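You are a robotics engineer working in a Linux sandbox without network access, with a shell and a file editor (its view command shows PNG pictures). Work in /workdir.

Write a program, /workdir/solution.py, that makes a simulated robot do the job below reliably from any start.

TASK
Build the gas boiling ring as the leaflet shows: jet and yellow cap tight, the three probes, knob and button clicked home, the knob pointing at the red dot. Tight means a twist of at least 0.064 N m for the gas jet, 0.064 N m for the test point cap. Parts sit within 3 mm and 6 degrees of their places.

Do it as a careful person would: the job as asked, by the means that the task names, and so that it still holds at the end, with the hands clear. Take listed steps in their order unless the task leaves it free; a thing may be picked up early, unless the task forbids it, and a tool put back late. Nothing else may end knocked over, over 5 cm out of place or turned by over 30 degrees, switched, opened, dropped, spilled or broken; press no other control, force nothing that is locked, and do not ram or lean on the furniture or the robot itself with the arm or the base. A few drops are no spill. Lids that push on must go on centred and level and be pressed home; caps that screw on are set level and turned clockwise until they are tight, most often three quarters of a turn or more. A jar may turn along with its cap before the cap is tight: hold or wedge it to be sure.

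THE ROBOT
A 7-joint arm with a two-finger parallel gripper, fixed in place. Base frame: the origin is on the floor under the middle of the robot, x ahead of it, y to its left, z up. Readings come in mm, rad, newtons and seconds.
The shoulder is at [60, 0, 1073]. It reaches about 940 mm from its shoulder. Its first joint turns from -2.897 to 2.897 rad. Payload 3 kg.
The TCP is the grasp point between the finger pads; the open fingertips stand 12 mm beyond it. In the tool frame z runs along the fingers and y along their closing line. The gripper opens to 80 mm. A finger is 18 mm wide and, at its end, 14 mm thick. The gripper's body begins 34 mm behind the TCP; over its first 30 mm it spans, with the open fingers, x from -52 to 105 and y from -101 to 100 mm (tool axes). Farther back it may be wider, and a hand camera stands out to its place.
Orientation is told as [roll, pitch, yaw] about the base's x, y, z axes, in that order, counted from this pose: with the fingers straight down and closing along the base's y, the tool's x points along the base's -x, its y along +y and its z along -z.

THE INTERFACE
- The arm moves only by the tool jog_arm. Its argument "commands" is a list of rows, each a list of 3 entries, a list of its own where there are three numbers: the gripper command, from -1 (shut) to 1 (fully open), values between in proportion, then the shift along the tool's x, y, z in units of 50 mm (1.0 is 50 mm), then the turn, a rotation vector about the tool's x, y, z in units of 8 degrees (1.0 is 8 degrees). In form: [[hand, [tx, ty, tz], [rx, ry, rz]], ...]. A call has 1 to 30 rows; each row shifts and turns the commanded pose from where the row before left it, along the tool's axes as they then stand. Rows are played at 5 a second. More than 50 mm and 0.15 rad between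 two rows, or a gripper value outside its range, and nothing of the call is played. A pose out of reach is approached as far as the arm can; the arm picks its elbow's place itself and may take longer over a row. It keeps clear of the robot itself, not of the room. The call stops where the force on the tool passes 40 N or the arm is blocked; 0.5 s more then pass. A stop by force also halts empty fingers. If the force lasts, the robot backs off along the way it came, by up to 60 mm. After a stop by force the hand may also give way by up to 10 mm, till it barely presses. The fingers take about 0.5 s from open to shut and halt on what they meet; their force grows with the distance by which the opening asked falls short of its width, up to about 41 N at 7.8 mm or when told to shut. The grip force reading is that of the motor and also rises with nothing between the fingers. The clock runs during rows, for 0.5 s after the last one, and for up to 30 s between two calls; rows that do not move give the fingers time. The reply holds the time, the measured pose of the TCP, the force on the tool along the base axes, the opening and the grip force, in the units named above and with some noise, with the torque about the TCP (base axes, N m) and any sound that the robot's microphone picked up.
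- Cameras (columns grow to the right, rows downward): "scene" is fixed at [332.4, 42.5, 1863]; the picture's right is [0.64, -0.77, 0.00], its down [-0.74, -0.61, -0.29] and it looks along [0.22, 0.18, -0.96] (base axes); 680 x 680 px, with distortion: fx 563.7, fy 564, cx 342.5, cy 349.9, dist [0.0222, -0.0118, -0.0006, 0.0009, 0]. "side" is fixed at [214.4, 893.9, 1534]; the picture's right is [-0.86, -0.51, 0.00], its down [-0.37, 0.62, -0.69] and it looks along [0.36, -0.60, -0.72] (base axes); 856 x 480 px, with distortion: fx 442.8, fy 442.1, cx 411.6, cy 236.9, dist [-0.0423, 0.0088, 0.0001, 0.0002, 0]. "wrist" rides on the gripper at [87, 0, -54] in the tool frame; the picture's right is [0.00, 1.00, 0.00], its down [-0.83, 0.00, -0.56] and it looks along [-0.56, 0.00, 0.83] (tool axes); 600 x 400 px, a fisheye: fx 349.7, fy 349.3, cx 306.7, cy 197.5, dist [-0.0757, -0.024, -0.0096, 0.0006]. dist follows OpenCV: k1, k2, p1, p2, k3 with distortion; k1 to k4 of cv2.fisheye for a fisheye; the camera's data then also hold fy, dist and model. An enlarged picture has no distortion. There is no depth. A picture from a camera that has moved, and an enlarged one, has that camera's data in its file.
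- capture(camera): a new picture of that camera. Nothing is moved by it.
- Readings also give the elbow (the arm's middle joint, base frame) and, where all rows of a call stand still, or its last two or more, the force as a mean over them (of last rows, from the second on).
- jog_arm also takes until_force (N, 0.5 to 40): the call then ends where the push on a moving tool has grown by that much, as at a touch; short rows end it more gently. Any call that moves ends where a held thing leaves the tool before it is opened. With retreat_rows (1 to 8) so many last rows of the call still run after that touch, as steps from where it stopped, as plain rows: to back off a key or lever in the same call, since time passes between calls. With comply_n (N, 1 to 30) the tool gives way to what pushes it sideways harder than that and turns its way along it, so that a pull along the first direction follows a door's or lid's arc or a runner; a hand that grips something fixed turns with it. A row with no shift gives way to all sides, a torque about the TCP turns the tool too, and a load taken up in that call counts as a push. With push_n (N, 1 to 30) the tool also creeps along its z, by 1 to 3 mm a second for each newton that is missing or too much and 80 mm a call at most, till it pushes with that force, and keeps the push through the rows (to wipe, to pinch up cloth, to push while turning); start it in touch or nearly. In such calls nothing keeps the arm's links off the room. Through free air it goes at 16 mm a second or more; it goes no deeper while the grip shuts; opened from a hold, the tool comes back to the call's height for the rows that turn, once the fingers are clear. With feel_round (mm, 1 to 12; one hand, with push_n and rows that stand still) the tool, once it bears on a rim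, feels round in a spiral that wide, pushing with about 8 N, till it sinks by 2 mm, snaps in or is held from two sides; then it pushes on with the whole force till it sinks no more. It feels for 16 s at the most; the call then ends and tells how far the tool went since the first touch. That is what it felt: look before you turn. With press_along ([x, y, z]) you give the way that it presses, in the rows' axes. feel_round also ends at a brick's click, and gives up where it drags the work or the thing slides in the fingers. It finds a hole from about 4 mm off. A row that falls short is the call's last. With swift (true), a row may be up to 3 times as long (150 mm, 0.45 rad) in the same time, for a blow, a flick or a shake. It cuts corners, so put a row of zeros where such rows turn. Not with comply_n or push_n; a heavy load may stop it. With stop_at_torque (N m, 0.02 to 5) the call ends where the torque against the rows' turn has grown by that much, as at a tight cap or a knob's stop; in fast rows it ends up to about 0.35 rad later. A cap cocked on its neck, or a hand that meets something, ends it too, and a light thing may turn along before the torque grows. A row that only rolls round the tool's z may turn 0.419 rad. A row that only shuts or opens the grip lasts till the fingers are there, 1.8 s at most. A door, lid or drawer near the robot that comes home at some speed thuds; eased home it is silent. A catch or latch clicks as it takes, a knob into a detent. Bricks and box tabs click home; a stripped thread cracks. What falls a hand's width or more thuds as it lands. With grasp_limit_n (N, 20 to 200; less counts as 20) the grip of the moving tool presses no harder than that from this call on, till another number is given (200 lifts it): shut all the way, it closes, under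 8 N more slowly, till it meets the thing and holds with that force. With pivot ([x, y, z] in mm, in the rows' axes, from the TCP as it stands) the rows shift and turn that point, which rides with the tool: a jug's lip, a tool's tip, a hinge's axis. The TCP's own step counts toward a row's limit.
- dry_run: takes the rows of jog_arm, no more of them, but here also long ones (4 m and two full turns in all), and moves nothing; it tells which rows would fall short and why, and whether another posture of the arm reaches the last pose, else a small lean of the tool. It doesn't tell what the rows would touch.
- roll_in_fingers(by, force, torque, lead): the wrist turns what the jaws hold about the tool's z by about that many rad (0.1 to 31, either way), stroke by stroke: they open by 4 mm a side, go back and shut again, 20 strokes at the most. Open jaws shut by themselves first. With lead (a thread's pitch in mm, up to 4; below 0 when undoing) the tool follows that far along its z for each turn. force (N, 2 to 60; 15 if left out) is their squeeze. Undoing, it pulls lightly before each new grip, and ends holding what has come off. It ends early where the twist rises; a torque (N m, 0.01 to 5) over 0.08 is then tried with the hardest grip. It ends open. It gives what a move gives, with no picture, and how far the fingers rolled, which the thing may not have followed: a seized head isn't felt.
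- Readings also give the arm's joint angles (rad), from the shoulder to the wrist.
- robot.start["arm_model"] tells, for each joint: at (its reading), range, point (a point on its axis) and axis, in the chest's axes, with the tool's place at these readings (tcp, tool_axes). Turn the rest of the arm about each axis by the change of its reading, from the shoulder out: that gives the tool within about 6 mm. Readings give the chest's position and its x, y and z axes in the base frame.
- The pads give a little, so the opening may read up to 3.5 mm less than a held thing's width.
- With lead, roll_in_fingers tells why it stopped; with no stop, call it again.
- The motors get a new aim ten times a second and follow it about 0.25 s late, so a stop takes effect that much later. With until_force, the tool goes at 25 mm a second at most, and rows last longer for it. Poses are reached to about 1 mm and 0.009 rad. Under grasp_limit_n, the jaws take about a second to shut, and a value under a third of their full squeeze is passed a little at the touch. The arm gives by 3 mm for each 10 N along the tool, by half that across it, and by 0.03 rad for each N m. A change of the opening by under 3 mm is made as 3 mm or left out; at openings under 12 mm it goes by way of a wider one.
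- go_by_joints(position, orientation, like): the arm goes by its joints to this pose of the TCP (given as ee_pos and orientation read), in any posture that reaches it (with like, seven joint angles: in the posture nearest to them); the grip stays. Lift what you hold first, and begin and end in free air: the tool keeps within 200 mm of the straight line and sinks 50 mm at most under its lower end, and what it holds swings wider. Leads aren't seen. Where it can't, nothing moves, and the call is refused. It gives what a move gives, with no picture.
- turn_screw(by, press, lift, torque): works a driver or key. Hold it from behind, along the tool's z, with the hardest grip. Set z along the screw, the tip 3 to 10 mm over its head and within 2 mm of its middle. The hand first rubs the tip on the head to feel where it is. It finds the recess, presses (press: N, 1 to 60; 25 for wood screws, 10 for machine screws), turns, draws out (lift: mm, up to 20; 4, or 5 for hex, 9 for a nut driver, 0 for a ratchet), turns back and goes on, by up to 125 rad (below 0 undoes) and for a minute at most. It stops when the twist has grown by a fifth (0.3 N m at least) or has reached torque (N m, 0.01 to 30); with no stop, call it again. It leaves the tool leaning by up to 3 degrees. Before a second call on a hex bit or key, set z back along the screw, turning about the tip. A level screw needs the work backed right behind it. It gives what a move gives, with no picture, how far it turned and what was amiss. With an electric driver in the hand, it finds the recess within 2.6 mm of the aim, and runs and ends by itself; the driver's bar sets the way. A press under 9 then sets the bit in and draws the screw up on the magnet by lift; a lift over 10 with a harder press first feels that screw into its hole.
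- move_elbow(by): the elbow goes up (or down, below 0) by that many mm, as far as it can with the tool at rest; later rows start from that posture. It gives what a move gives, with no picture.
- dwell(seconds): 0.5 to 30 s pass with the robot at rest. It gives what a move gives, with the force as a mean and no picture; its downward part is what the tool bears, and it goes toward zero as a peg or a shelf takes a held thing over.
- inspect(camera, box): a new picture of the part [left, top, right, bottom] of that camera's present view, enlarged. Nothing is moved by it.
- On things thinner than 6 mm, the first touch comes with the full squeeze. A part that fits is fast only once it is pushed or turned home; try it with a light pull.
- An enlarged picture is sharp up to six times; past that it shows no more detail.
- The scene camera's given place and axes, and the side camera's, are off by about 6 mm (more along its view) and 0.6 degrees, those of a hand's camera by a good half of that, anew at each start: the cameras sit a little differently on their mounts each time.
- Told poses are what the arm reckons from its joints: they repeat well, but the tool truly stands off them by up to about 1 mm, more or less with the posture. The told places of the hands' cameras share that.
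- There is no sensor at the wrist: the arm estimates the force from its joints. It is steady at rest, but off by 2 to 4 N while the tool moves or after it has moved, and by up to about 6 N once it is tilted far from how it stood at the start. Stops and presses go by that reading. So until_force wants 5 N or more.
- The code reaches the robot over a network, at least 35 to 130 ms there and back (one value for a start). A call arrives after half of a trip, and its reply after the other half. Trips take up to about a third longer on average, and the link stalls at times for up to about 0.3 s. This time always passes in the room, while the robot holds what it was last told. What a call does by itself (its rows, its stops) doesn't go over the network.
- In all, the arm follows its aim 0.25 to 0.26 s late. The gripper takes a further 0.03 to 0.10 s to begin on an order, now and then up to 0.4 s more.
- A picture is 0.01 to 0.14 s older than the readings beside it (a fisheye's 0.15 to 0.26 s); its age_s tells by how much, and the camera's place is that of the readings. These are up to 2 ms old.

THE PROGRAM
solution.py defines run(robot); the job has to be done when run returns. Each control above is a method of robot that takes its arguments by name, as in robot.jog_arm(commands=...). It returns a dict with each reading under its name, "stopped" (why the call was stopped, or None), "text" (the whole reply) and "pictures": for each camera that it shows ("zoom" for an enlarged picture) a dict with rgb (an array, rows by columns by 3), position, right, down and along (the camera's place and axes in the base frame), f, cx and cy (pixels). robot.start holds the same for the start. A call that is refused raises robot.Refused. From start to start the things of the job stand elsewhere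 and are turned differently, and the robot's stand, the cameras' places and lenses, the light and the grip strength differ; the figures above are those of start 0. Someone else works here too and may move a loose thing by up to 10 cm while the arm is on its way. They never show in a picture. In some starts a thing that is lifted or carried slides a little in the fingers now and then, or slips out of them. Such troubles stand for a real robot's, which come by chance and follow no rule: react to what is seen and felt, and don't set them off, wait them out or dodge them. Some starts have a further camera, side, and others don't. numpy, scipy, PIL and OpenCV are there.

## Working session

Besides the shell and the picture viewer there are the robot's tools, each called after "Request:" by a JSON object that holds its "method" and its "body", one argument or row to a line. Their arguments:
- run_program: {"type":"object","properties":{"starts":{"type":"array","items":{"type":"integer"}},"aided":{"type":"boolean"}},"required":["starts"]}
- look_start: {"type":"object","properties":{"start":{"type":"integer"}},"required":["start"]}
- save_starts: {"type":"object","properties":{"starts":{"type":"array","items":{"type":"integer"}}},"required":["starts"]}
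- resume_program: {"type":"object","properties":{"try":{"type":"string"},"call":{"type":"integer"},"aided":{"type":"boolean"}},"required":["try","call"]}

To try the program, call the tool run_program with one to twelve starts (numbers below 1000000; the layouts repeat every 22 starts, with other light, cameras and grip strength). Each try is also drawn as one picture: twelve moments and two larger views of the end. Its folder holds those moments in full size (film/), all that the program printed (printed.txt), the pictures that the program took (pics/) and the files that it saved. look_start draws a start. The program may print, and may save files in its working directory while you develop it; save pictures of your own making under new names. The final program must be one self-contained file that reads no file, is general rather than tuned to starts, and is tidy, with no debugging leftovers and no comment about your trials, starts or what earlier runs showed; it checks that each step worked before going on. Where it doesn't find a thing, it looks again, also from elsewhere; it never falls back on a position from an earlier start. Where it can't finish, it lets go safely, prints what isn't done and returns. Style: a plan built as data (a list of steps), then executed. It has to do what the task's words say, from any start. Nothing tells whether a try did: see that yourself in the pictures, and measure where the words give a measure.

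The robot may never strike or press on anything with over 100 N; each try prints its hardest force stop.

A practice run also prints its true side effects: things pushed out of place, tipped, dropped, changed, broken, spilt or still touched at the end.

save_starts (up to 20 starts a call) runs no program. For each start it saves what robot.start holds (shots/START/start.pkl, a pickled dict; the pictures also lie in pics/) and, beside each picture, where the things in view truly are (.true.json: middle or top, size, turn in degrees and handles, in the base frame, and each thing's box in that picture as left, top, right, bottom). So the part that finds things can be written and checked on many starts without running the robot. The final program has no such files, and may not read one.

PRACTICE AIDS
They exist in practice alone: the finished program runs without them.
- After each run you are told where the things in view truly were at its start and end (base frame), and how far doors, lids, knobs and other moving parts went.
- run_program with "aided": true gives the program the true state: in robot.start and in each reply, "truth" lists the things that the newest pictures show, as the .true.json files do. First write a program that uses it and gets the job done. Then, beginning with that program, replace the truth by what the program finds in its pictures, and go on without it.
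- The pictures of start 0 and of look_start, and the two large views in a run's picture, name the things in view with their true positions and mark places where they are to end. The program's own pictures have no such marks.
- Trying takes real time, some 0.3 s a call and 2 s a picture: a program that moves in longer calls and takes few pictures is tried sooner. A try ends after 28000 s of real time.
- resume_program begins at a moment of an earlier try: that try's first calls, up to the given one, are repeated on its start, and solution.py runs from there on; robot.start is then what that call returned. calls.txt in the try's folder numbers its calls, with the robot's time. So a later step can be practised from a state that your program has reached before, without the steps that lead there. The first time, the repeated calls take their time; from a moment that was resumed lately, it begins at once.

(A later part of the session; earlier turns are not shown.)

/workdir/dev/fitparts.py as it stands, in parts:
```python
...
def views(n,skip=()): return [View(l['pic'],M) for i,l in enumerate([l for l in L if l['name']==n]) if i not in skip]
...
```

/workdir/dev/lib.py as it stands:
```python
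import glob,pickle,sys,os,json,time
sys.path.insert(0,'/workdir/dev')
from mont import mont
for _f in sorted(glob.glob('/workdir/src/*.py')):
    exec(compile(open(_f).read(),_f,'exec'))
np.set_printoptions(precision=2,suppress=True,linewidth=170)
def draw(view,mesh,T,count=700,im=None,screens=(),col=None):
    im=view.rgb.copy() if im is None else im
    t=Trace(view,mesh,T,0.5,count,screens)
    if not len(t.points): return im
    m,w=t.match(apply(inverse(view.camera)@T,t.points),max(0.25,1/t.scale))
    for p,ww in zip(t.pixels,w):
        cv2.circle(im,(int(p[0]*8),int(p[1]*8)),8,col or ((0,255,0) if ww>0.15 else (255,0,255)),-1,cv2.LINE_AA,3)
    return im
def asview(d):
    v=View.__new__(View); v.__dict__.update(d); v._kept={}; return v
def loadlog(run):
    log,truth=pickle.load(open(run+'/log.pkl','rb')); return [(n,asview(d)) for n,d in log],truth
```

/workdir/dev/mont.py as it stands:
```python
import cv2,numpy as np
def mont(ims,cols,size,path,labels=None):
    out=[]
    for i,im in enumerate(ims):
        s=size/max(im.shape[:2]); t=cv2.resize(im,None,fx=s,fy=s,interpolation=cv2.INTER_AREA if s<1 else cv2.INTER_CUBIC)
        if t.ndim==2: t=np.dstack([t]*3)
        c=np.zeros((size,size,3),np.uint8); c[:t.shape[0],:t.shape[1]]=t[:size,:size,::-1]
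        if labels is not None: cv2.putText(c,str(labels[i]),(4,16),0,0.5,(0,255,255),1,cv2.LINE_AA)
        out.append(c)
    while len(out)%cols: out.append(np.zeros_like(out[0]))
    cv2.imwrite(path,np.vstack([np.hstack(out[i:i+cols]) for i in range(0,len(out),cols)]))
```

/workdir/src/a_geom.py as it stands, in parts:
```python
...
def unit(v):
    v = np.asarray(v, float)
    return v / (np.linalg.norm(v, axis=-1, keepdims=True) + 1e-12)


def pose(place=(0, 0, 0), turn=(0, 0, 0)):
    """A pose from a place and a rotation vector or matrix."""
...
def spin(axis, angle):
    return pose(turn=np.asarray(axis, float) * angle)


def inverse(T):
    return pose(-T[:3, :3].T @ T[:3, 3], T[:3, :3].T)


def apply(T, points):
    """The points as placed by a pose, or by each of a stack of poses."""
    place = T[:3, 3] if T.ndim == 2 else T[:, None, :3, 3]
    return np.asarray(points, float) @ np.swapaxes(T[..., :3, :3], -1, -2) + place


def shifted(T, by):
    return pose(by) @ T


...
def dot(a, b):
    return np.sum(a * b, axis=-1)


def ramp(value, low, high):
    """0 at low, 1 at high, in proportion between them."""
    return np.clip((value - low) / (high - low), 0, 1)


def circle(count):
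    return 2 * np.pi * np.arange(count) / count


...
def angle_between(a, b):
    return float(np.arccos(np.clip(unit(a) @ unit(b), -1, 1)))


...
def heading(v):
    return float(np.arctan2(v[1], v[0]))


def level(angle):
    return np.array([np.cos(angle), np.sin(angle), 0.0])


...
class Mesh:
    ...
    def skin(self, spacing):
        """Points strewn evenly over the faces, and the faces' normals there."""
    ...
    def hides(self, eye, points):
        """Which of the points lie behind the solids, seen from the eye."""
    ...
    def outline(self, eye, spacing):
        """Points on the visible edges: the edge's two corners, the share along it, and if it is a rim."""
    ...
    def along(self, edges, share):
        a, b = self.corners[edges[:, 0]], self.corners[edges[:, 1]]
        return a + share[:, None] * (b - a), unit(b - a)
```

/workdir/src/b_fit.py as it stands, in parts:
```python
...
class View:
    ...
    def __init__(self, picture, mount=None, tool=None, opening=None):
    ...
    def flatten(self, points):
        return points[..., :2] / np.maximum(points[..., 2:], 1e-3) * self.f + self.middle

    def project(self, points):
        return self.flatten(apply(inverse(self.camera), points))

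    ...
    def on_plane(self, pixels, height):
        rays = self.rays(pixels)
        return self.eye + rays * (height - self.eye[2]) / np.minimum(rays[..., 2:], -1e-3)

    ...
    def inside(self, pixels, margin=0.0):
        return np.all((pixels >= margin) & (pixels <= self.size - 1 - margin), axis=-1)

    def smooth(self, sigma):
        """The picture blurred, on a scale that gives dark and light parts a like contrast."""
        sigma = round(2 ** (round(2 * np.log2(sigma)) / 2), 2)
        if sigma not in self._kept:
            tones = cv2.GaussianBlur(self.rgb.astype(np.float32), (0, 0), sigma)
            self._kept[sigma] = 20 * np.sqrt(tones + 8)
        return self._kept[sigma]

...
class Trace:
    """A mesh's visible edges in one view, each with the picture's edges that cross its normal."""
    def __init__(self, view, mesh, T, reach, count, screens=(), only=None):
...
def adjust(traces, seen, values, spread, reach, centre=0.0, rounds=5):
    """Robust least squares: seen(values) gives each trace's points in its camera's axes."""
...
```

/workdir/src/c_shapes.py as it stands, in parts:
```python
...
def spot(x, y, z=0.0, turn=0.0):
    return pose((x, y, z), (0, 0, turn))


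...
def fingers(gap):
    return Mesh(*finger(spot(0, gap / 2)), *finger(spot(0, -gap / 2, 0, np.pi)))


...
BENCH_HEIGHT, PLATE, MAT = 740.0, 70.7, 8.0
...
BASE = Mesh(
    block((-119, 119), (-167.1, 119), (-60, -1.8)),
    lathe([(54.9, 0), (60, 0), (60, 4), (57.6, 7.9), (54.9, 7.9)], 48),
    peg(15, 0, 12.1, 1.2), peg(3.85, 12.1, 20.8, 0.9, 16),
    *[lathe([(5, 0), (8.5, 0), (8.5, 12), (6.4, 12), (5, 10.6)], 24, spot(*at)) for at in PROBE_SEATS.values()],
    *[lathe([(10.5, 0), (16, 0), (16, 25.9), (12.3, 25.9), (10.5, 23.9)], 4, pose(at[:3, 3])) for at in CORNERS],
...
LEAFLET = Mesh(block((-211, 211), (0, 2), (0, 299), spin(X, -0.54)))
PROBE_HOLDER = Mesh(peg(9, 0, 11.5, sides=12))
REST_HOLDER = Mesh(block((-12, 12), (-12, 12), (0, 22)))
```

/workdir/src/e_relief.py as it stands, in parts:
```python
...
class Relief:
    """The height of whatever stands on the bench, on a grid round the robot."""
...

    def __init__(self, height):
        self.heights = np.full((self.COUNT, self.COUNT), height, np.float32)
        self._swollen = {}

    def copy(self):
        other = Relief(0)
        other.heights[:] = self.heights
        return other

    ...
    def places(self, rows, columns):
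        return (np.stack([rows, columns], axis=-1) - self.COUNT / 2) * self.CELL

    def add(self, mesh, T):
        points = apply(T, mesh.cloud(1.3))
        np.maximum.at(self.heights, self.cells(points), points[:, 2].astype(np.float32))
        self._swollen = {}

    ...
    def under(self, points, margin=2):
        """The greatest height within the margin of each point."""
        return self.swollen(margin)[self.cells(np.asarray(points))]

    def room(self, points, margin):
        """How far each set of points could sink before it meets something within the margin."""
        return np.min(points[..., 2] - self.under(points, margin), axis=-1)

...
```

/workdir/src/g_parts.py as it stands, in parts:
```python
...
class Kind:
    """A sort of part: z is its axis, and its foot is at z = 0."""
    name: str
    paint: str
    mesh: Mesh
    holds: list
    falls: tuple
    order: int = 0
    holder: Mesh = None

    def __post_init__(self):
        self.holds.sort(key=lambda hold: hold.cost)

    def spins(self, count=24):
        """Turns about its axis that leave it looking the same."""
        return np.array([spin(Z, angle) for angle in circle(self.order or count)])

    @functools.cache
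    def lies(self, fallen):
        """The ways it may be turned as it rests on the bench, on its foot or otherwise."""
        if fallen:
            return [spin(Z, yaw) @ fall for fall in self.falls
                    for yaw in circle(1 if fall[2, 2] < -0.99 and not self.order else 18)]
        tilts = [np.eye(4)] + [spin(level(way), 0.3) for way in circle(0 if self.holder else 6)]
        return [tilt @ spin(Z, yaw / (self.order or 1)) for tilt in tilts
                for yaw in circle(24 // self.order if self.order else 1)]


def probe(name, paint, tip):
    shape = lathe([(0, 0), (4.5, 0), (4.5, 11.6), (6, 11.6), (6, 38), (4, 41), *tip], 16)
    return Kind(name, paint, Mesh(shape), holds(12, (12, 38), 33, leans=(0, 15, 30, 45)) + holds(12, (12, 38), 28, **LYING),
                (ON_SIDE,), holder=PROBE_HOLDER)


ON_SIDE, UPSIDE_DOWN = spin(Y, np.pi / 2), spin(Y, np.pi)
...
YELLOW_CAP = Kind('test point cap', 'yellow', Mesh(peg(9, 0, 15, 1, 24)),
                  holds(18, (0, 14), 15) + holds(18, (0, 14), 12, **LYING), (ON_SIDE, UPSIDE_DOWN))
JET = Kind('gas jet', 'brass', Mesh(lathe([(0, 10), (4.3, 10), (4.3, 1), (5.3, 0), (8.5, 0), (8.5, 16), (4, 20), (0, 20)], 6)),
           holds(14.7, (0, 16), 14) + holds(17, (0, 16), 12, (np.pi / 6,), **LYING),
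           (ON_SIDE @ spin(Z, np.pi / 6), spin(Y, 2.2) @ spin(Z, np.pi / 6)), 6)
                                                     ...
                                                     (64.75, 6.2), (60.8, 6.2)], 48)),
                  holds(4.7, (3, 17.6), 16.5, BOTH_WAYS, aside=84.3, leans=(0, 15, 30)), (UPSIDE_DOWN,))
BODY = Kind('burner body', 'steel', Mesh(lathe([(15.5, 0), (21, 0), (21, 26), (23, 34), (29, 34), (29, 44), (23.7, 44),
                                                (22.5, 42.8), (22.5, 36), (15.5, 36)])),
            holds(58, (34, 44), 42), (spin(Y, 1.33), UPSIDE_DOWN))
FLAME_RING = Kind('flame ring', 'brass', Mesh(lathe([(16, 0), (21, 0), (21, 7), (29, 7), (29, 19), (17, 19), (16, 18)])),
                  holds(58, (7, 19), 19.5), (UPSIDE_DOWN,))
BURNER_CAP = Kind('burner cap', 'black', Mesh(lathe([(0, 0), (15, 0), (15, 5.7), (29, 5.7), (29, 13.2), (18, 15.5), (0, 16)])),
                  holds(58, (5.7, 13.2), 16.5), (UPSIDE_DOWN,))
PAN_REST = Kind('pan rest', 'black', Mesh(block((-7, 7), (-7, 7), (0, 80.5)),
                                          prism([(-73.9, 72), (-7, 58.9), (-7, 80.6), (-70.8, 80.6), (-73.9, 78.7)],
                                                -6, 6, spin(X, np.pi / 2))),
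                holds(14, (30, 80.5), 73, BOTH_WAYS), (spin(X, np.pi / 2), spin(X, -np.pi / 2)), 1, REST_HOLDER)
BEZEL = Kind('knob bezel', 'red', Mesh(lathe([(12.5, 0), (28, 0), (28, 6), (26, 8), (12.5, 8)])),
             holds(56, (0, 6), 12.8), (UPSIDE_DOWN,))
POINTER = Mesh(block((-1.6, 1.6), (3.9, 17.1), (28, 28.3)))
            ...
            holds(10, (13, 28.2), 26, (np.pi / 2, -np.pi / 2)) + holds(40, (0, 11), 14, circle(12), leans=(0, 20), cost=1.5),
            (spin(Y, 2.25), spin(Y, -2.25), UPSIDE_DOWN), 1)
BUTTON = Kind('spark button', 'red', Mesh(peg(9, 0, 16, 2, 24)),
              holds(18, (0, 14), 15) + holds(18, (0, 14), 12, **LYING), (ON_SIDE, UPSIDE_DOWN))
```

```bash
cd /workdir; cat > src/h_find.py <<'EOF'


# ---------------------------------------------------------------- finding things in pictures

def paint(view, name):
    """How surely each pixel shows that paint (0 to 1); the robot's own fingers show none."""
    if 'paints' not in view.kept:
        rgb = cv2.GaussianBlur(view.rgb.astype(np.float32), (0, 0), 1.0) + 6
        warm, sunny, light = np.log(rgb[..., 0] / rgb[..., 1]), np.log(rgb[..., 1] / rgb[..., 2]), rgb.max(axis=2)
        tint = np.hypot(warm, sunny)
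        green = ramp(warm, -0.09, -0.16) * ramp(sunny, -0.12, -0.04)
        wood = ramp(warm + sunny, 0.12, 0.22) * ramp(warm, 0.0, 0.05) * ramp(tint, 0.6, 0.45) * ramp(light, 40, 60)
        golden = ramp(warm - 0.55 * sunny, 0.12, 0.0)
        glare = ramp(light, 215, 240) * ramp(sunny - 2.5 * warm, 0.0, 0.12)
        view.kept['paints'] = dict(
            green=green, bench=np.maximum(green, wood), clear=np.ones_like(green),
            red=ramp(warm, 0.35, 0.5) * ramp(sunny - 0.3 * warm, 0.15, 0.03),
            yellow=ramp(sunny, 0.65, 0.9) * golden * ramp(light, 70, 110),
            brass=np.maximum(ramp(sunny, 0.33, 0.48) * ramp(sunny, 1.15, 0.9) * golden, glare),
            copper=ramp(warm, 0.2, 0.35) * ramp(sunny, 0.15, 0.3) * ramp(warm - 0.5 * sunny, 0.02, 0.12),
            blue=ramp(warm + sunny, -0.25, -0.45) * ramp(sunny, -0.05, -0.15),
            black=np.maximum(ramp(tint, 0.17, 0.09) * ramp(light, 190, 110), ramp(light, 55, 35)),
            white=ramp(tint, 0.2, 0.11) * ramp(light, 70, 120),
            steel=ramp(tint, 0.22, 0.1) * ramp(light, 45, 75))
        for mesh, T in hand_screens(view):
            for mask in view.kept['paints'].values():
                mask[view.cover(mesh, T)] = 0
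    return view.kept['paints'][name]


def hand_screens(view):
    return [] if view.tool is None else [(fingers(round(view.opening + 0.5)), view.tool)]


def fit(mesh, T, views, spread, reaches, screens=(), count=220, axes=np.eye(4)):
    """The pose near T that suits the pictures, and how well each of them bears it out (0 to 1).

    The spread tells how far T may be off along the axes (mm) and about them (rad)."""
    frame = pose(apply(T, mesh.middle), axes[:3, :3])
    rest = inverse(frame) @ T

    def placed(values):
        return frame @ pose(values[:3], values[3:]) @ rest

    def seen(values):
        return [apply(inverse(trace.view.camera) @ placed(values), trace.points) for trace in traces]

    values = np.zeros(6)
    for reach in reaches:
        traces = [Trace(view, mesh, placed(values), reach, count, [*screens, *hand_screens(view)]) for view in views]
        values = adjust(traces, seen, values, spread, reach)
    return placed(values), np.array([trace.support(points, reaches[-1] / 2) for trace, points in zip(traces, seen(values))])


def search(view, mesh, poses, radius, step, count=70):
    """Slides each pose over the level; gives them at their best places, the most like the picture first."""
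    marks = np.arange(-radius, radius + step / 2, step)
    shifts = np.array([(x, y, 0) for x in marks for y in marks])
    grain = view.grain(step * view.scale(apply(poses[0], mesh.middle)) * 0.6)
    to_camera, found = inverse(view.camera), []
    slides = (shifts @ to_camera[:3, :3].T).astype(np.float32)
    for T in poses:
        points, tangents = mesh.along(*mesh.outline(apply(inverse(T), view.eye), 5 * mesh.size / count)[:2])
        seen = apply(to_camera @ T, points)
        way = unit(view.flatten(apply(to_camera @ T, points + 0.1 * tangents)) - view.flatten(seen)) @ [1, 1j]
        pixels = view.flatten(seen.astype(np.float32) + slides[:, None]).astype(np.float32)
        likeness = (cv2.remap(grain, pixels, None, cv2.INTER_LINEAR).view(np.complex64)[..., 0] @ -np.conj(way ** 2)).real
        found.append((likeness.max() / (len(points) + 8), shifted(T, shifts[np.argmax(likeness)])))
    return [T for _, T in sorted(found, key=lambda pair: -pair[0])]


def paint_share(view, mesh, T, name, screens=()):
    """How much of the visible faces has that paint."""
    points, normals = mesh.skin(mesh.size / 18)
    eye = apply(inverse(T), view.eye)
    points = points[dot(normals, unit(eye - points)) > 0.2]
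    points = apply(T, points[~mesh.hides(eye, points)])
    for screen, S in [*screens, *hand_screens(view)]:
        points = points[~screen.hides(apply(inverse(S), view.eye), apply(inverse(S), points))]
    pixels = view.project(points)
    columns, rows = np.rint(pixels[view.inside(pixels)]).astype(int).T
    return float(paint(view, name)[rows, columns].sum() / (len(rows) + 1))


def patches(view, kind, ground, count):
    """The strongest patches of the kind's paint that lie on the bench: (strength, place) for each."""
    scale = view.scale(view.on_plane(view.size / 2, ground.floor))
    shrink = min(2.5 / (kind.patch * scale), 1.0)
    own, bench = (cv2.resize(paint(view, name), None, fx=shrink, fy=shrink, interpolation=cv2.INTER_AREA)
                  for name in (kind.paint, 'bench'))
    sigma = kind.patch * scale * shrink
    inner, outer, bench = (cv2.GaussianBlur(mask, (0, 0), wide * sigma) for mask, wide in ((own, 1), (own, 2.2), (bench, 3)))
    strength = (inner - outer) * ramp(bench, 0.15, 0.45)
    rows, columns = np.nonzero((strength == ndimage.maximum_filter(strength, int(3 * sigma))) & (strength > 0.03))
    found = []
    for i in np.argsort(-strength[rows, columns])[:3 * count]:
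        pixel = (np.array([columns[i], rows[i]]) + 0.5) / shrink - 0.5
        place = view.on_plane(pixel, ground.floor + MAT + kind.mesh.middle[2])
        if ground.under(place) < ground.floor + 30 and np.hypot(*place[:2]) < 1100:
            found.append((strength[rows[i], columns[i]], place))
    return found[:count]


def resting(kind, turn, view, place, ground):
    """The part so turned, on the camera's line of sight to the place, as low as it can lie."""
    drop = np.min(apply(turn, kind.mesh.corners - kind.mesh.middle)[:, 2])
    height = ground.floor if 0.5 < turn[2, 2] < 0.99 else ground.support(place)
    return pose(view.on_plane(view.project(place), height - drop)) @ turn @ pose(-kind.mesh.middle)


def likeness(kind, T, views, supports, screens=()):
    """How surely each picture shows that part at that pose."""
    shares = np.array([paint_share(view, kind.mesh, T, kind.paint, screens) for view in views])
    return supports * ramp(shares, 0.03, kind.share)


def recognise(kind, views, place, radius, ground, fallen, known=(), tries=4):
    """The part's likeliest pose near the place, and how surely each picture shows it; the last one leads."""
    view, found = views[-1], []
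    fine = max(1.5 / view.scale(place), 0.6)
    step = max(radius / 12, fine)
    starts = list(known)
    for way in fallen:
        poses = [resting(kind, turn, view, place, ground) for turn in kind.lies(way)]
        starts += search(view, kind.mesh, poses, radius, step)[:tries]
    for T in starts:
        lean = 0.03 if kind.holder and T[2, 2] > 0.9 else 0.12
        spread = [5, 5, 1.5 if len(views) == 1 else 4, lean, lean, 0.2]
        T, supports = fit(kind.mesh, T, views, spread, np.geomspace(max(2 * step, 3), fine, 4), count=160)
        found.append((T, likeness(kind, T, views, supports)))
    return max(found, key=lambda pair: pair[1].mean() + pair[1][-1] + 0.04 * (pair[0][2, 2] > 0.85))
EOF
python - <<'EOF'
p='/workdir/src/b_fit.py'; s=open(p).read()
s=s.replace('_kept','kept')
s=s.replace('''    def smooth(self, sigma):''','''    def cover(self, mesh, T):
        """The pixels that the solids cover."""
        mask = np.zeros(self.rgb.shape[:2], np.uint8)
        for triangle in np.rint(self.project(apply(T, mesh.corners))).clip(-9999, 9999).astype(np.int32)[mesh.triangles]:
            cv2.fillConvexPoly(mask, triangle, 1)
        return cv2.dilate(mask, np.ones((7, 7), np.uint8)) > 0

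    def smooth(self, sigma):''')
open(p,'w').write(s)
p='/workdir/src/e_relief.py'; s=open(p).read()
s=s.replace('''    def __init__(self, height):
        self.heights = np.full((self.COUNT, self.COUNT), height, np.float32)
''','''    def __init__(self, floor):
        self.floor, self.heights = floor, np.full((self.COUNT, self.COUNT), floor, np.float32)
''').replace("other = Relief(0)","other = Relief(self.floor)")
s=s.replace('''    def room(self, points, margin):''','''    def support(self, point):
        """The height of the flat on which a thing at that point would lie."""
        return float(np.median(self.heights[self.cells(point + 14 * np.array([level(a) for a in circle(9)]))]))

    def room(self, points, margin):''')
open(p,'w').write(s)
p='/workdir/src/g_parts.py'; s=open(p).read()
s=s.replace('''    holder: Mesh = None

    def __post''','''    holder: Mesh = None
    patch: float = 6.0
    share: float = 0.5

    def __post''')
s=s.replace("(ON_SIDE,), holder=PROBE_HOLDER)","(ON_SIDE,), holder=PROBE_HOLDER, patch=4, share=0.3)")
s=s.replace("leans=(0, 15, 30)), (UPSIDE_DOWN,))","leans=(0, 15, 30)), (UPSIDE_DOWN,), patch=50)")
s=s.replace("(spin(Y, 1.33), UPSIDE_DOWN))","(spin(Y, 1.33), UPSIDE_DOWN), patch=17)")
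s=s.replace("19.5), (UPSIDE_DOWN,))","19.5), (UPSIDE_DOWN,), patch=19)").replace("16.5), (UPSIDE_DOWN,))","16.5), (UPSIDE_DOWN,), patch=17)")
s=s.replace("1, REST_HOLDER)","1, REST_HOLDER, patch=11)").replace("12.8), (UPSIDE_DOWN,))","12.8), (UPSIDE_DOWN,), patch=17)").replace("UPSIDE_DOWN), 1)","UPSIDE_DOWN), 1, patch=12)")
open(p,'w').write(s)
EOF
sed -i 's/_kept/kept/g' dev/lib.py dev/collect.py
cat > src/i_bench.py <<'EOF'


# ---------------------------------------------------------------- what stands on the bench

@dataclass(eq=False)
class Part:
    kind: Kind
    pose: np.ndarray = None
    score: float = 0.0

    @property
    def middle(self):
        return apply(self.pose, self.kind.mesh.middle)

    def overlaps(self, other):
        ours, theirs = (apply(part.pose, part.kind.mesh.skin(part.kind.mesh.size / 14)[0]) for part in (self, other))
        if np.linalg.norm(self.middle - other.middle) > self.kind.mesh.size + other.kind.mesh.size:
            return False
        near = np.linalg.norm(ours[:, None, :2] - theirs[:, :2], axis=-1) < 5
        return max(near.any(axis=0).mean(), near.any(axis=1).mean()) > 0.35


def find_base(view, guess):
    """The base's pose near a guess of its middle, and how surely the picture shows it."""
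    poses = [spot(*guess, yaw) for yaw in circle(72)]
    found = [fit(BASE, T, [view], [20, 20, 10, 1e-3, 1e-3, 0.1], (10, 6, 4, 2.5, 1.5), count=400)
             for T in search(view, BASE, poses, 150, 6, 110)[:4]]
    T, support = max(found, key=lambda pair: pair[1][0])
    return T, support[0]


def calibrate(base, views):
    """The base's pose, and how the hand's camera sits on its mount, from pictures of the base and the fingers."""
    def placed(values):
        return base @ pose(values[:3], values[3:6]), pose(values[6:9], values[9:])

    def seen(values):
        T, mount = placed(values)
        return [apply(inverse(trace.view.told @ mount) @ (T if mesh is BASE else trace.view.tool), trace.points)
                for trace, mesh in zip(traces, meshes)]

    values = np.zeros(12)
    meshes = [BASE] * len(views) + [fingers(round(view.opening, 1)) for view in views]
    for reach in (12, 8, 5, 3, 2, 1.5, 1, 0.8):
        T, mount = placed(values)
        for view in views:
            view.camera = view.told @ mount
        traces = [Trace(view, BASE, T, reach, 500, hand_screens(view)) for view in views]
        traces += [Trace(view, mesh, view.tool, reach, 150) for view, mesh in zip(views, meshes[len(views):])]
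        values = adjust(traces, seen, values, [15, 15, 15, 1e-3, 1e-3, 0.05, 3, 3, 3, 0.008, 0.008, 0.008], reach)
    return *placed(values), min(trace.support(points, 0.5) for trace, points in zip(traces[:len(views)], seen(values)))


def find_leaflet(view, front):
    """The leaflet's pose, given a frame at the base's far edge whose y points away from the robot."""
    poses = [front @ spot(x, 70, 0, turn) for x in (-120, 0, 120) for turn in np.radians(np.arange(-36, 37, 3))]
    found = [fit(LEAFLET, T, [view], [20, 20, 1, 1e-3, 1e-3, 0.1], (10, 6, 4), count=300)
             for T in search(view, LEAFLET, poses, 90, 5, 110)[:6]]
    scores = [support[0] * paint_share(view, LEAFLET, T, 'steel') for T, support in found]
    return found[np.argmax(scores)][0], max(scores)


def map_ground(views, floor):
    """The bench's top with its mats and the cloth."""
    ground = Relief(floor)
    cells = np.mgrid[:Relief.COUNT, :Relief.COUNT]
    for name, rise, lift, least in (('green', MAT, MAT, 20000), ('copper', 60, 25, 2500)):
        points = np.dstack([ground.places(*cells), np.full(cells[0].shape, floor + lift)]).astype(np.float32)
        votes = np.zeros((2, *cells[0].shape), np.float32)
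        for view in views:
            pixels = view.project(points).astype(np.float32)
            weight = np.clip(unit(view.eye - points)[..., 2] - 0.5, 0, 1).astype(np.float32)
            votes += [weight * cv2.remap(paint(view, mask).astype(np.float32), pixels, None, cv2.INTER_LINEAR)
                      for mask in (name, 'bench' if name == 'green' else 'clear')]
        mask = cv2.morphologyEx((votes[0] > 0.5 * votes[1] + 0.02).astype(np.uint8), cv2.MORPH_OPEN, np.ones((3, 3)))
        mask = cv2.morphologyEx(mask, cv2.MORPH_CLOSE, np.ones((17, 17)))
        for contour in cv2.findContours(mask, cv2.RETR_EXTERNAL, cv2.CHAIN_APPROX_SIMPLE)[0]:
            hull = cv2.convexHull(contour)
            if cv2.contourArea(hull) * Relief.CELL ** 2 > least:
                cv2.fillConvexPoly(ground.heights, hull, floor + rise)
    return ground


def find_parts(views, ground, wanted, others, fallen):
    """The wanted kinds' parts in the pictures, the surest first; each takes up a place of its own."""
    found = []
    for kind in set(wanted):
        count = 2 + 3 * wanted.count(kind)
        marks = [(strength, place, view) for view in views for strength, place in patches(view, kind, ground, count)]
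        for _, place, view in sorted(marks, key=lambda mark: -mark[0])[:2 * count]:
            ways = (False, True) if fallen or kind in ROLLERS else (False,)
            T, scores = recognise(kind, [view], place, 6 + 0.35 * kind.mesh.size, ground, ways, tries=2)
            found.append(Part(kind, T, scores[0] * paint_share(view, kind.mesh, T, 'clear')))
    wanted, parts = list(wanted), []
    for part in sorted(found, key=lambda part: -part.score):
        if part.kind in wanted and part.score > SEEN and not any(part.overlaps(other) for other in [*others, *parts]):
            wanted.remove(part.kind)
            parts.append(part)
    return parts


SEEN = 0.15
ROLLERS = (JET, YELLOW_CAP, BUTTON)
EOF
cat > dev/t3.py <<'EOF'
from lib import *
KINDS={k.name:k for k in globals().values() if isinstance(k,Kind)}
runs=sorted(glob.glob('runs/01[34]_start*'))
ims=[]
for r in runs:
    L,truth=loadlog(r); t0=time.time()
    b=[t for t in truth if t['name']=='gas boiling ring'][0]
    over=L[0][1]
    T,s=find_base(over,np.array([b['centre'][0]+70,b['centre'][1]-60,810]))
    t1=time.time()
    V=[v for n,v in L if n in('over','base')]+[v for n,v in L if n=='tile'][1:3]
    base,M,sc=calibrate(T,V)
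    for n,v in L: v.camera=v.told@M
    t2=time.time()
    n=base[:3,1]*np.sign(base[:3,1]@base[:3,3]); c=apply(base,[0,-24,-PLATE])
    TL,sl=find_leaflet(over,spot(*(c+143*n),heading(n)-np.pi/2))
    tiles=[v for n,v in L if n=='tile']
    g=map_ground(tiles+[over],base[2,3]-PLATE); g.add(BASE,base); g.add(LEAFLET,TL)
    t3=time.time()
    P=find_parts(tiles,g,list(KINDS.values())+[PAN_REST]*3,[],False)
    t4=time.time()
    print(r[-8:],f'base {s:.2f} {sc:.2f}',apply(base,[0,-15,0])-b['centre'],round(np.degrees(heading(base[:3,0]))-b['yaw'],1),M[:3,3],f'leaf {sl:.2f}',apply(inverse(base),TL[:3,3]).round(),np.diff([t0,t1,t2,t3,t4]).round(1))
    row=[]
    for p in P:
        ts=[t for t in truth if t['name']==p.kind.name]
        if ts:
            t=min(ts,key=lambda t:np.linalg.norm(p.middle-t['centre']))
            row.append(f"{p.kind.name[-6:]}:{p.score:.2f}/{np.linalg.norm(p.middle-t['centre']):.0f}/{np.degrees(angle_between(p.pose[:3,2],Z))-t['tilt']:.0f}")
        else: row.append(f"YELLOW:{p.score:.2f}/{np.degrees(angle_between(p.pose[:3,2],Z)):.0f}")
        g.add(p.kind.mesh,p.pose)
    print('   ',len(P),' '.join(row))
    ims.append(draw(over,LEAFLET,TL,300,draw(over,BASE,base,300)))
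    c=g.cells(base[:3,3]); h=g.heights[c[0]-370:c[0]+370,c[1]-370:c[1]+370]
    ims.append(np.uint8(np.clip(np.sqrt(np.maximum(h-738,0))*25,0,255)))
mont(ims,6,320,'v/a.png')
EOF
python dev/t3.py
```

```text
3_start0 base 0.41 0.36 [-0.24  0.84 21.96] 0.4 [-0.57  0.94  5.3 ] leaf 0.54 [-68. 184. -71.] [ 3.7  1.   1.9 16.2]
    16 er cap:0.65/2/1  bezel:0.63/1/2 button:0.61/7/12 e ring:0.58/1/0 s knob:0.56/1/2 YELLOW:0.51/179 burner:0.51/1/0 r body:0.50/1/-0 n rest:0.47/1/-1 n rest:0.47/2/-2 n rest:0.46/1/-1 n rest:0.46/1/-1 couple:0.45/1/0 as jet:0.35/2/1 gniter:0.26/2/0 l ring:0.22/3/1
3_start4 base 0.41 0.38 [-0.49  0.59 22.1 ] -0.1 [-2.55  1.92  4.04] leaf 0.48 [  26. -260.  -71.] [ 3.8  1.   1.7 15.3]
    15 YELLOW:0.70/175 button:0.70/1/179 er cap:0.68/5/17  bezel:0.61/1/1 e ring:0.52/3/12 s knob:0.50/2/2 burner:0.49/2/0 n rest:0.48/3/-1 n rest:0.47/2/-1 n rest:0.46/2/-2 n rest:0.45/2/-1 as jet:0.43/1/1 gniter:0.33/1/0 couple:0.32/1/0 l ring:0.23/23/14
_start10 base 0.42 0.34 [ 0.75  1.29 21.36] -0.6 [ 2.61 -2.36 -2.15] leaf 0.55 [-51. 234. -71.] [ 3.4  0.9  1.6 14.2]
    15 button:0.65/2/176 e ring:0.58/2/0  bezel:0.56/1/3 YELLOW:0.53/2 l ring:0.52/2/1 n rest:0.49/1/-1 er cap:0.48/4/-6 n rest:0.47/2/-1 burner:0.45/3/1 n rest:0.43/1/-2 n rest:0.42/1/-2 s knob:0.41/1/0 as jet:0.40/3/-0 gniter:0.28/2/0 couple:0.18/3/1
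_start14 base 0.49 0.43 [ 0.08  0.43 21.21] 0.4 [ 1.03 -0.29 -6.61] leaf 0.49 [ 72. 227. -71.] [ 3.7  0.9  1.8 13.6]
    16 er cap:0.69/6/17 button:0.62/2/177 l ring:0.62/2/0 r body:0.62/2/0  bezel:0.60/2/1 YELLOW:0.59/178 n rest:0.57/1/-2 s knob:0.57/2/1 n rest:0.51/1/-1 n rest:0.51/1/-2 e ring:0.48/3/0 burner:0.47/2/0 n rest:0.42/1/-1 gniter:0.37/2/0 as jet:0.34/1/0 couple:0.29/2/0
_start18 base 0.47 0.37 [-0.35  0.99 22.57] 0.0 [-1.39  4.19 -0.38] leaf 0.46 [-45. 214. -70.] [ 3.5  0.8  1.7 12.6]
    15 er cap:0.65/3/-1 button:0.63/2/178 l ring:0.61/1/0 YELLOW:0.61/178  bezel:0.56/2/-0 s knob:0.56/2/3 n rest:0.52/4/-1 n rest:0.52/3/-2 n rest:0.50/2/-1 burner:0.48/2/0 e ring:0.47/2/-0 n rest:0.46/3/-1 gniter:0.38/2/0 as jet:0.30/1/1 couple:0.18/2/0
4_start2 base 0.41 0.35 [-0.54 -0.59 23.22] -0.3 [ 1.69 -3.24  7.39] leaf 0.59 [-31. 207. -71.] [ 3.1  0.8  1.7 13. ]
    16 er cap:0.64/1/-0 e ring:0.61/2/0 YELLOW:0.60/177 button:0.60/2/178  bezel:0.55/1/0 l ring:0.54/1/1 n rest:0.50/2/-1 r body:0.50/1/1 burner:0.48/1/0 s knob:0.47/1/2 n rest:0.46/2/-2 n rest:0.45/2/-2 as jet:0.43/2/-0 n rest:0.38/2/-2 couple:0.36/1/0 gniter:0.30/2/0
4_start8 base 0.47 0.26 [-0.63 -0.49 26.48] -0.2 [ 3.76 -1.75  2.42] leaf 0.55 [-20. 213. -71.] [ 3.7  0.9  1.7 12.6]
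    16 button:0.62/4/177 er cap:0.60/2/14 e ring:0.57/6/2 YELLOW:0.56/177 l ring:0.53/5/3  bezel:0.52/4/0 s knob:0.51/4/3 n rest:0.49/5/-2 burner:0.47/5/0 n rest:0.47/5/-1 n rest:0.43/5/-1 n rest:0.40/5/-1 gniter:0.34/5/0 couple:0.29/5/0 as jet:0.28/5/-1 r body:0.15/185/16
4_start9 base 0.43 0.35 [-1.46 -0.07 21.98] -0.2 [ 0.33 -0.43  5.84] leaf 0.59 [ -72. -272.  -71.] [ 3.1  0.8  1.5 12.7]
    16 button:0.61/1/177  bezel:0.59/1/3 l ring:0.58/1/0 r body:0.57/5/10 e ring:0.51/6/17 YELLOW:0.49/89 n rest:0.49/3/-2 burner:0.49/1/0 n rest:0.48/2/-1 n rest:0.47/2/-2 s knob:0.47/2/-2 as jet:0.44/2/-1 n rest:0.40/3/-2 gniter:0.37/1/0 couple:0.31/1/1 er cap:0.20/504/2
```

View /workdir/v/a.png

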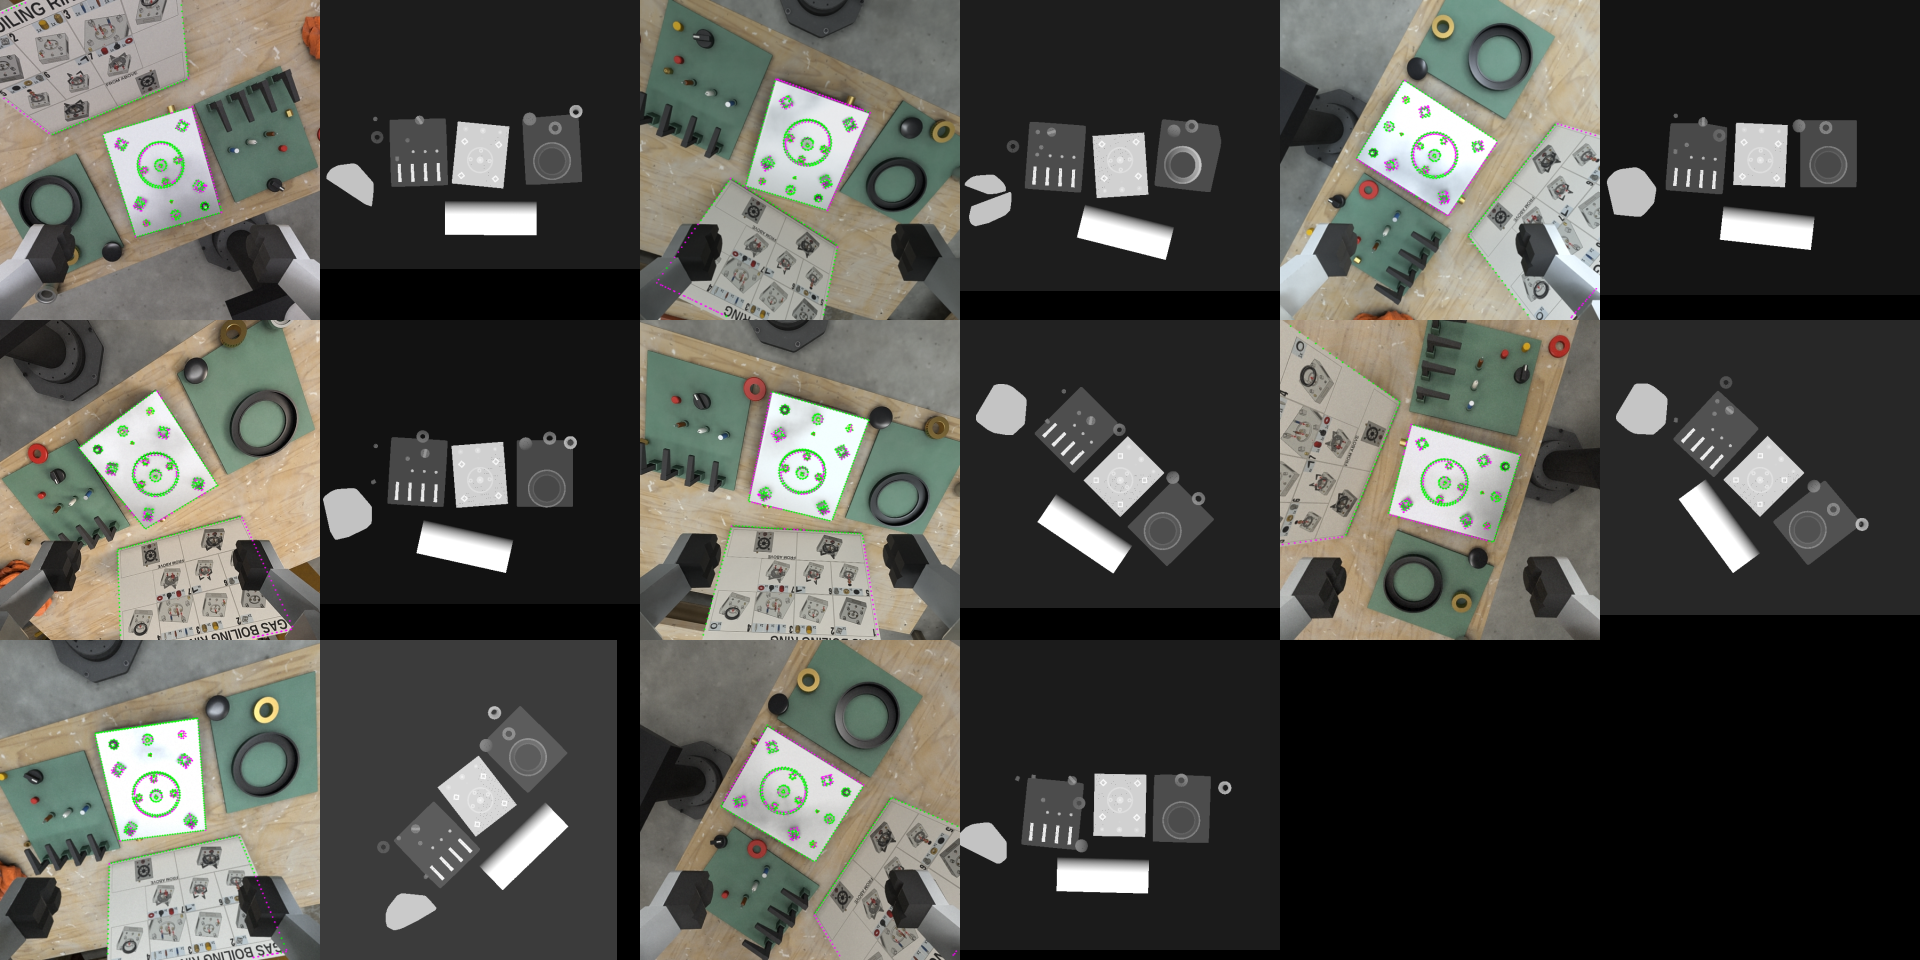

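```bash
cd /workdir; cat > dev/t4.py <<'EOF'
from lib import *
ims=[]
for r,k in (('013_start4',BODY),('014_start10',BODY),('014_start18',BODY),('014_start8',BODY),('014_start9',BURNER_CAP),('013_start4',SPILL_RING)):
    L,truth=loadlog('runs/'+r); c=np.array([t for t in truth if t['name']==k.name][0]['centre'],float)
    g=Relief(740)
    for v in [v for n,v in L if n=='tile'][:2]:
        im=v.rgb.copy()
        for s,p in patches(v,k,g,5):
            q=v.project(p).astype(int); cv2.circle(im,tuple(q),8,(255,0,255),2); cv2.putText(im,f'{s:.2f}',tuple(q+10),0,.7,(255,0,255),2)
        ims+=[im,np.uint8(np.dstack([paint(v,k.paint),paint(v,'bench')*.5,0*paint(v,'bench')])*255)]
mont(ims,8,240,'v/a.png')
EOF
python dev/t4.py
```

```text
(no output)
```

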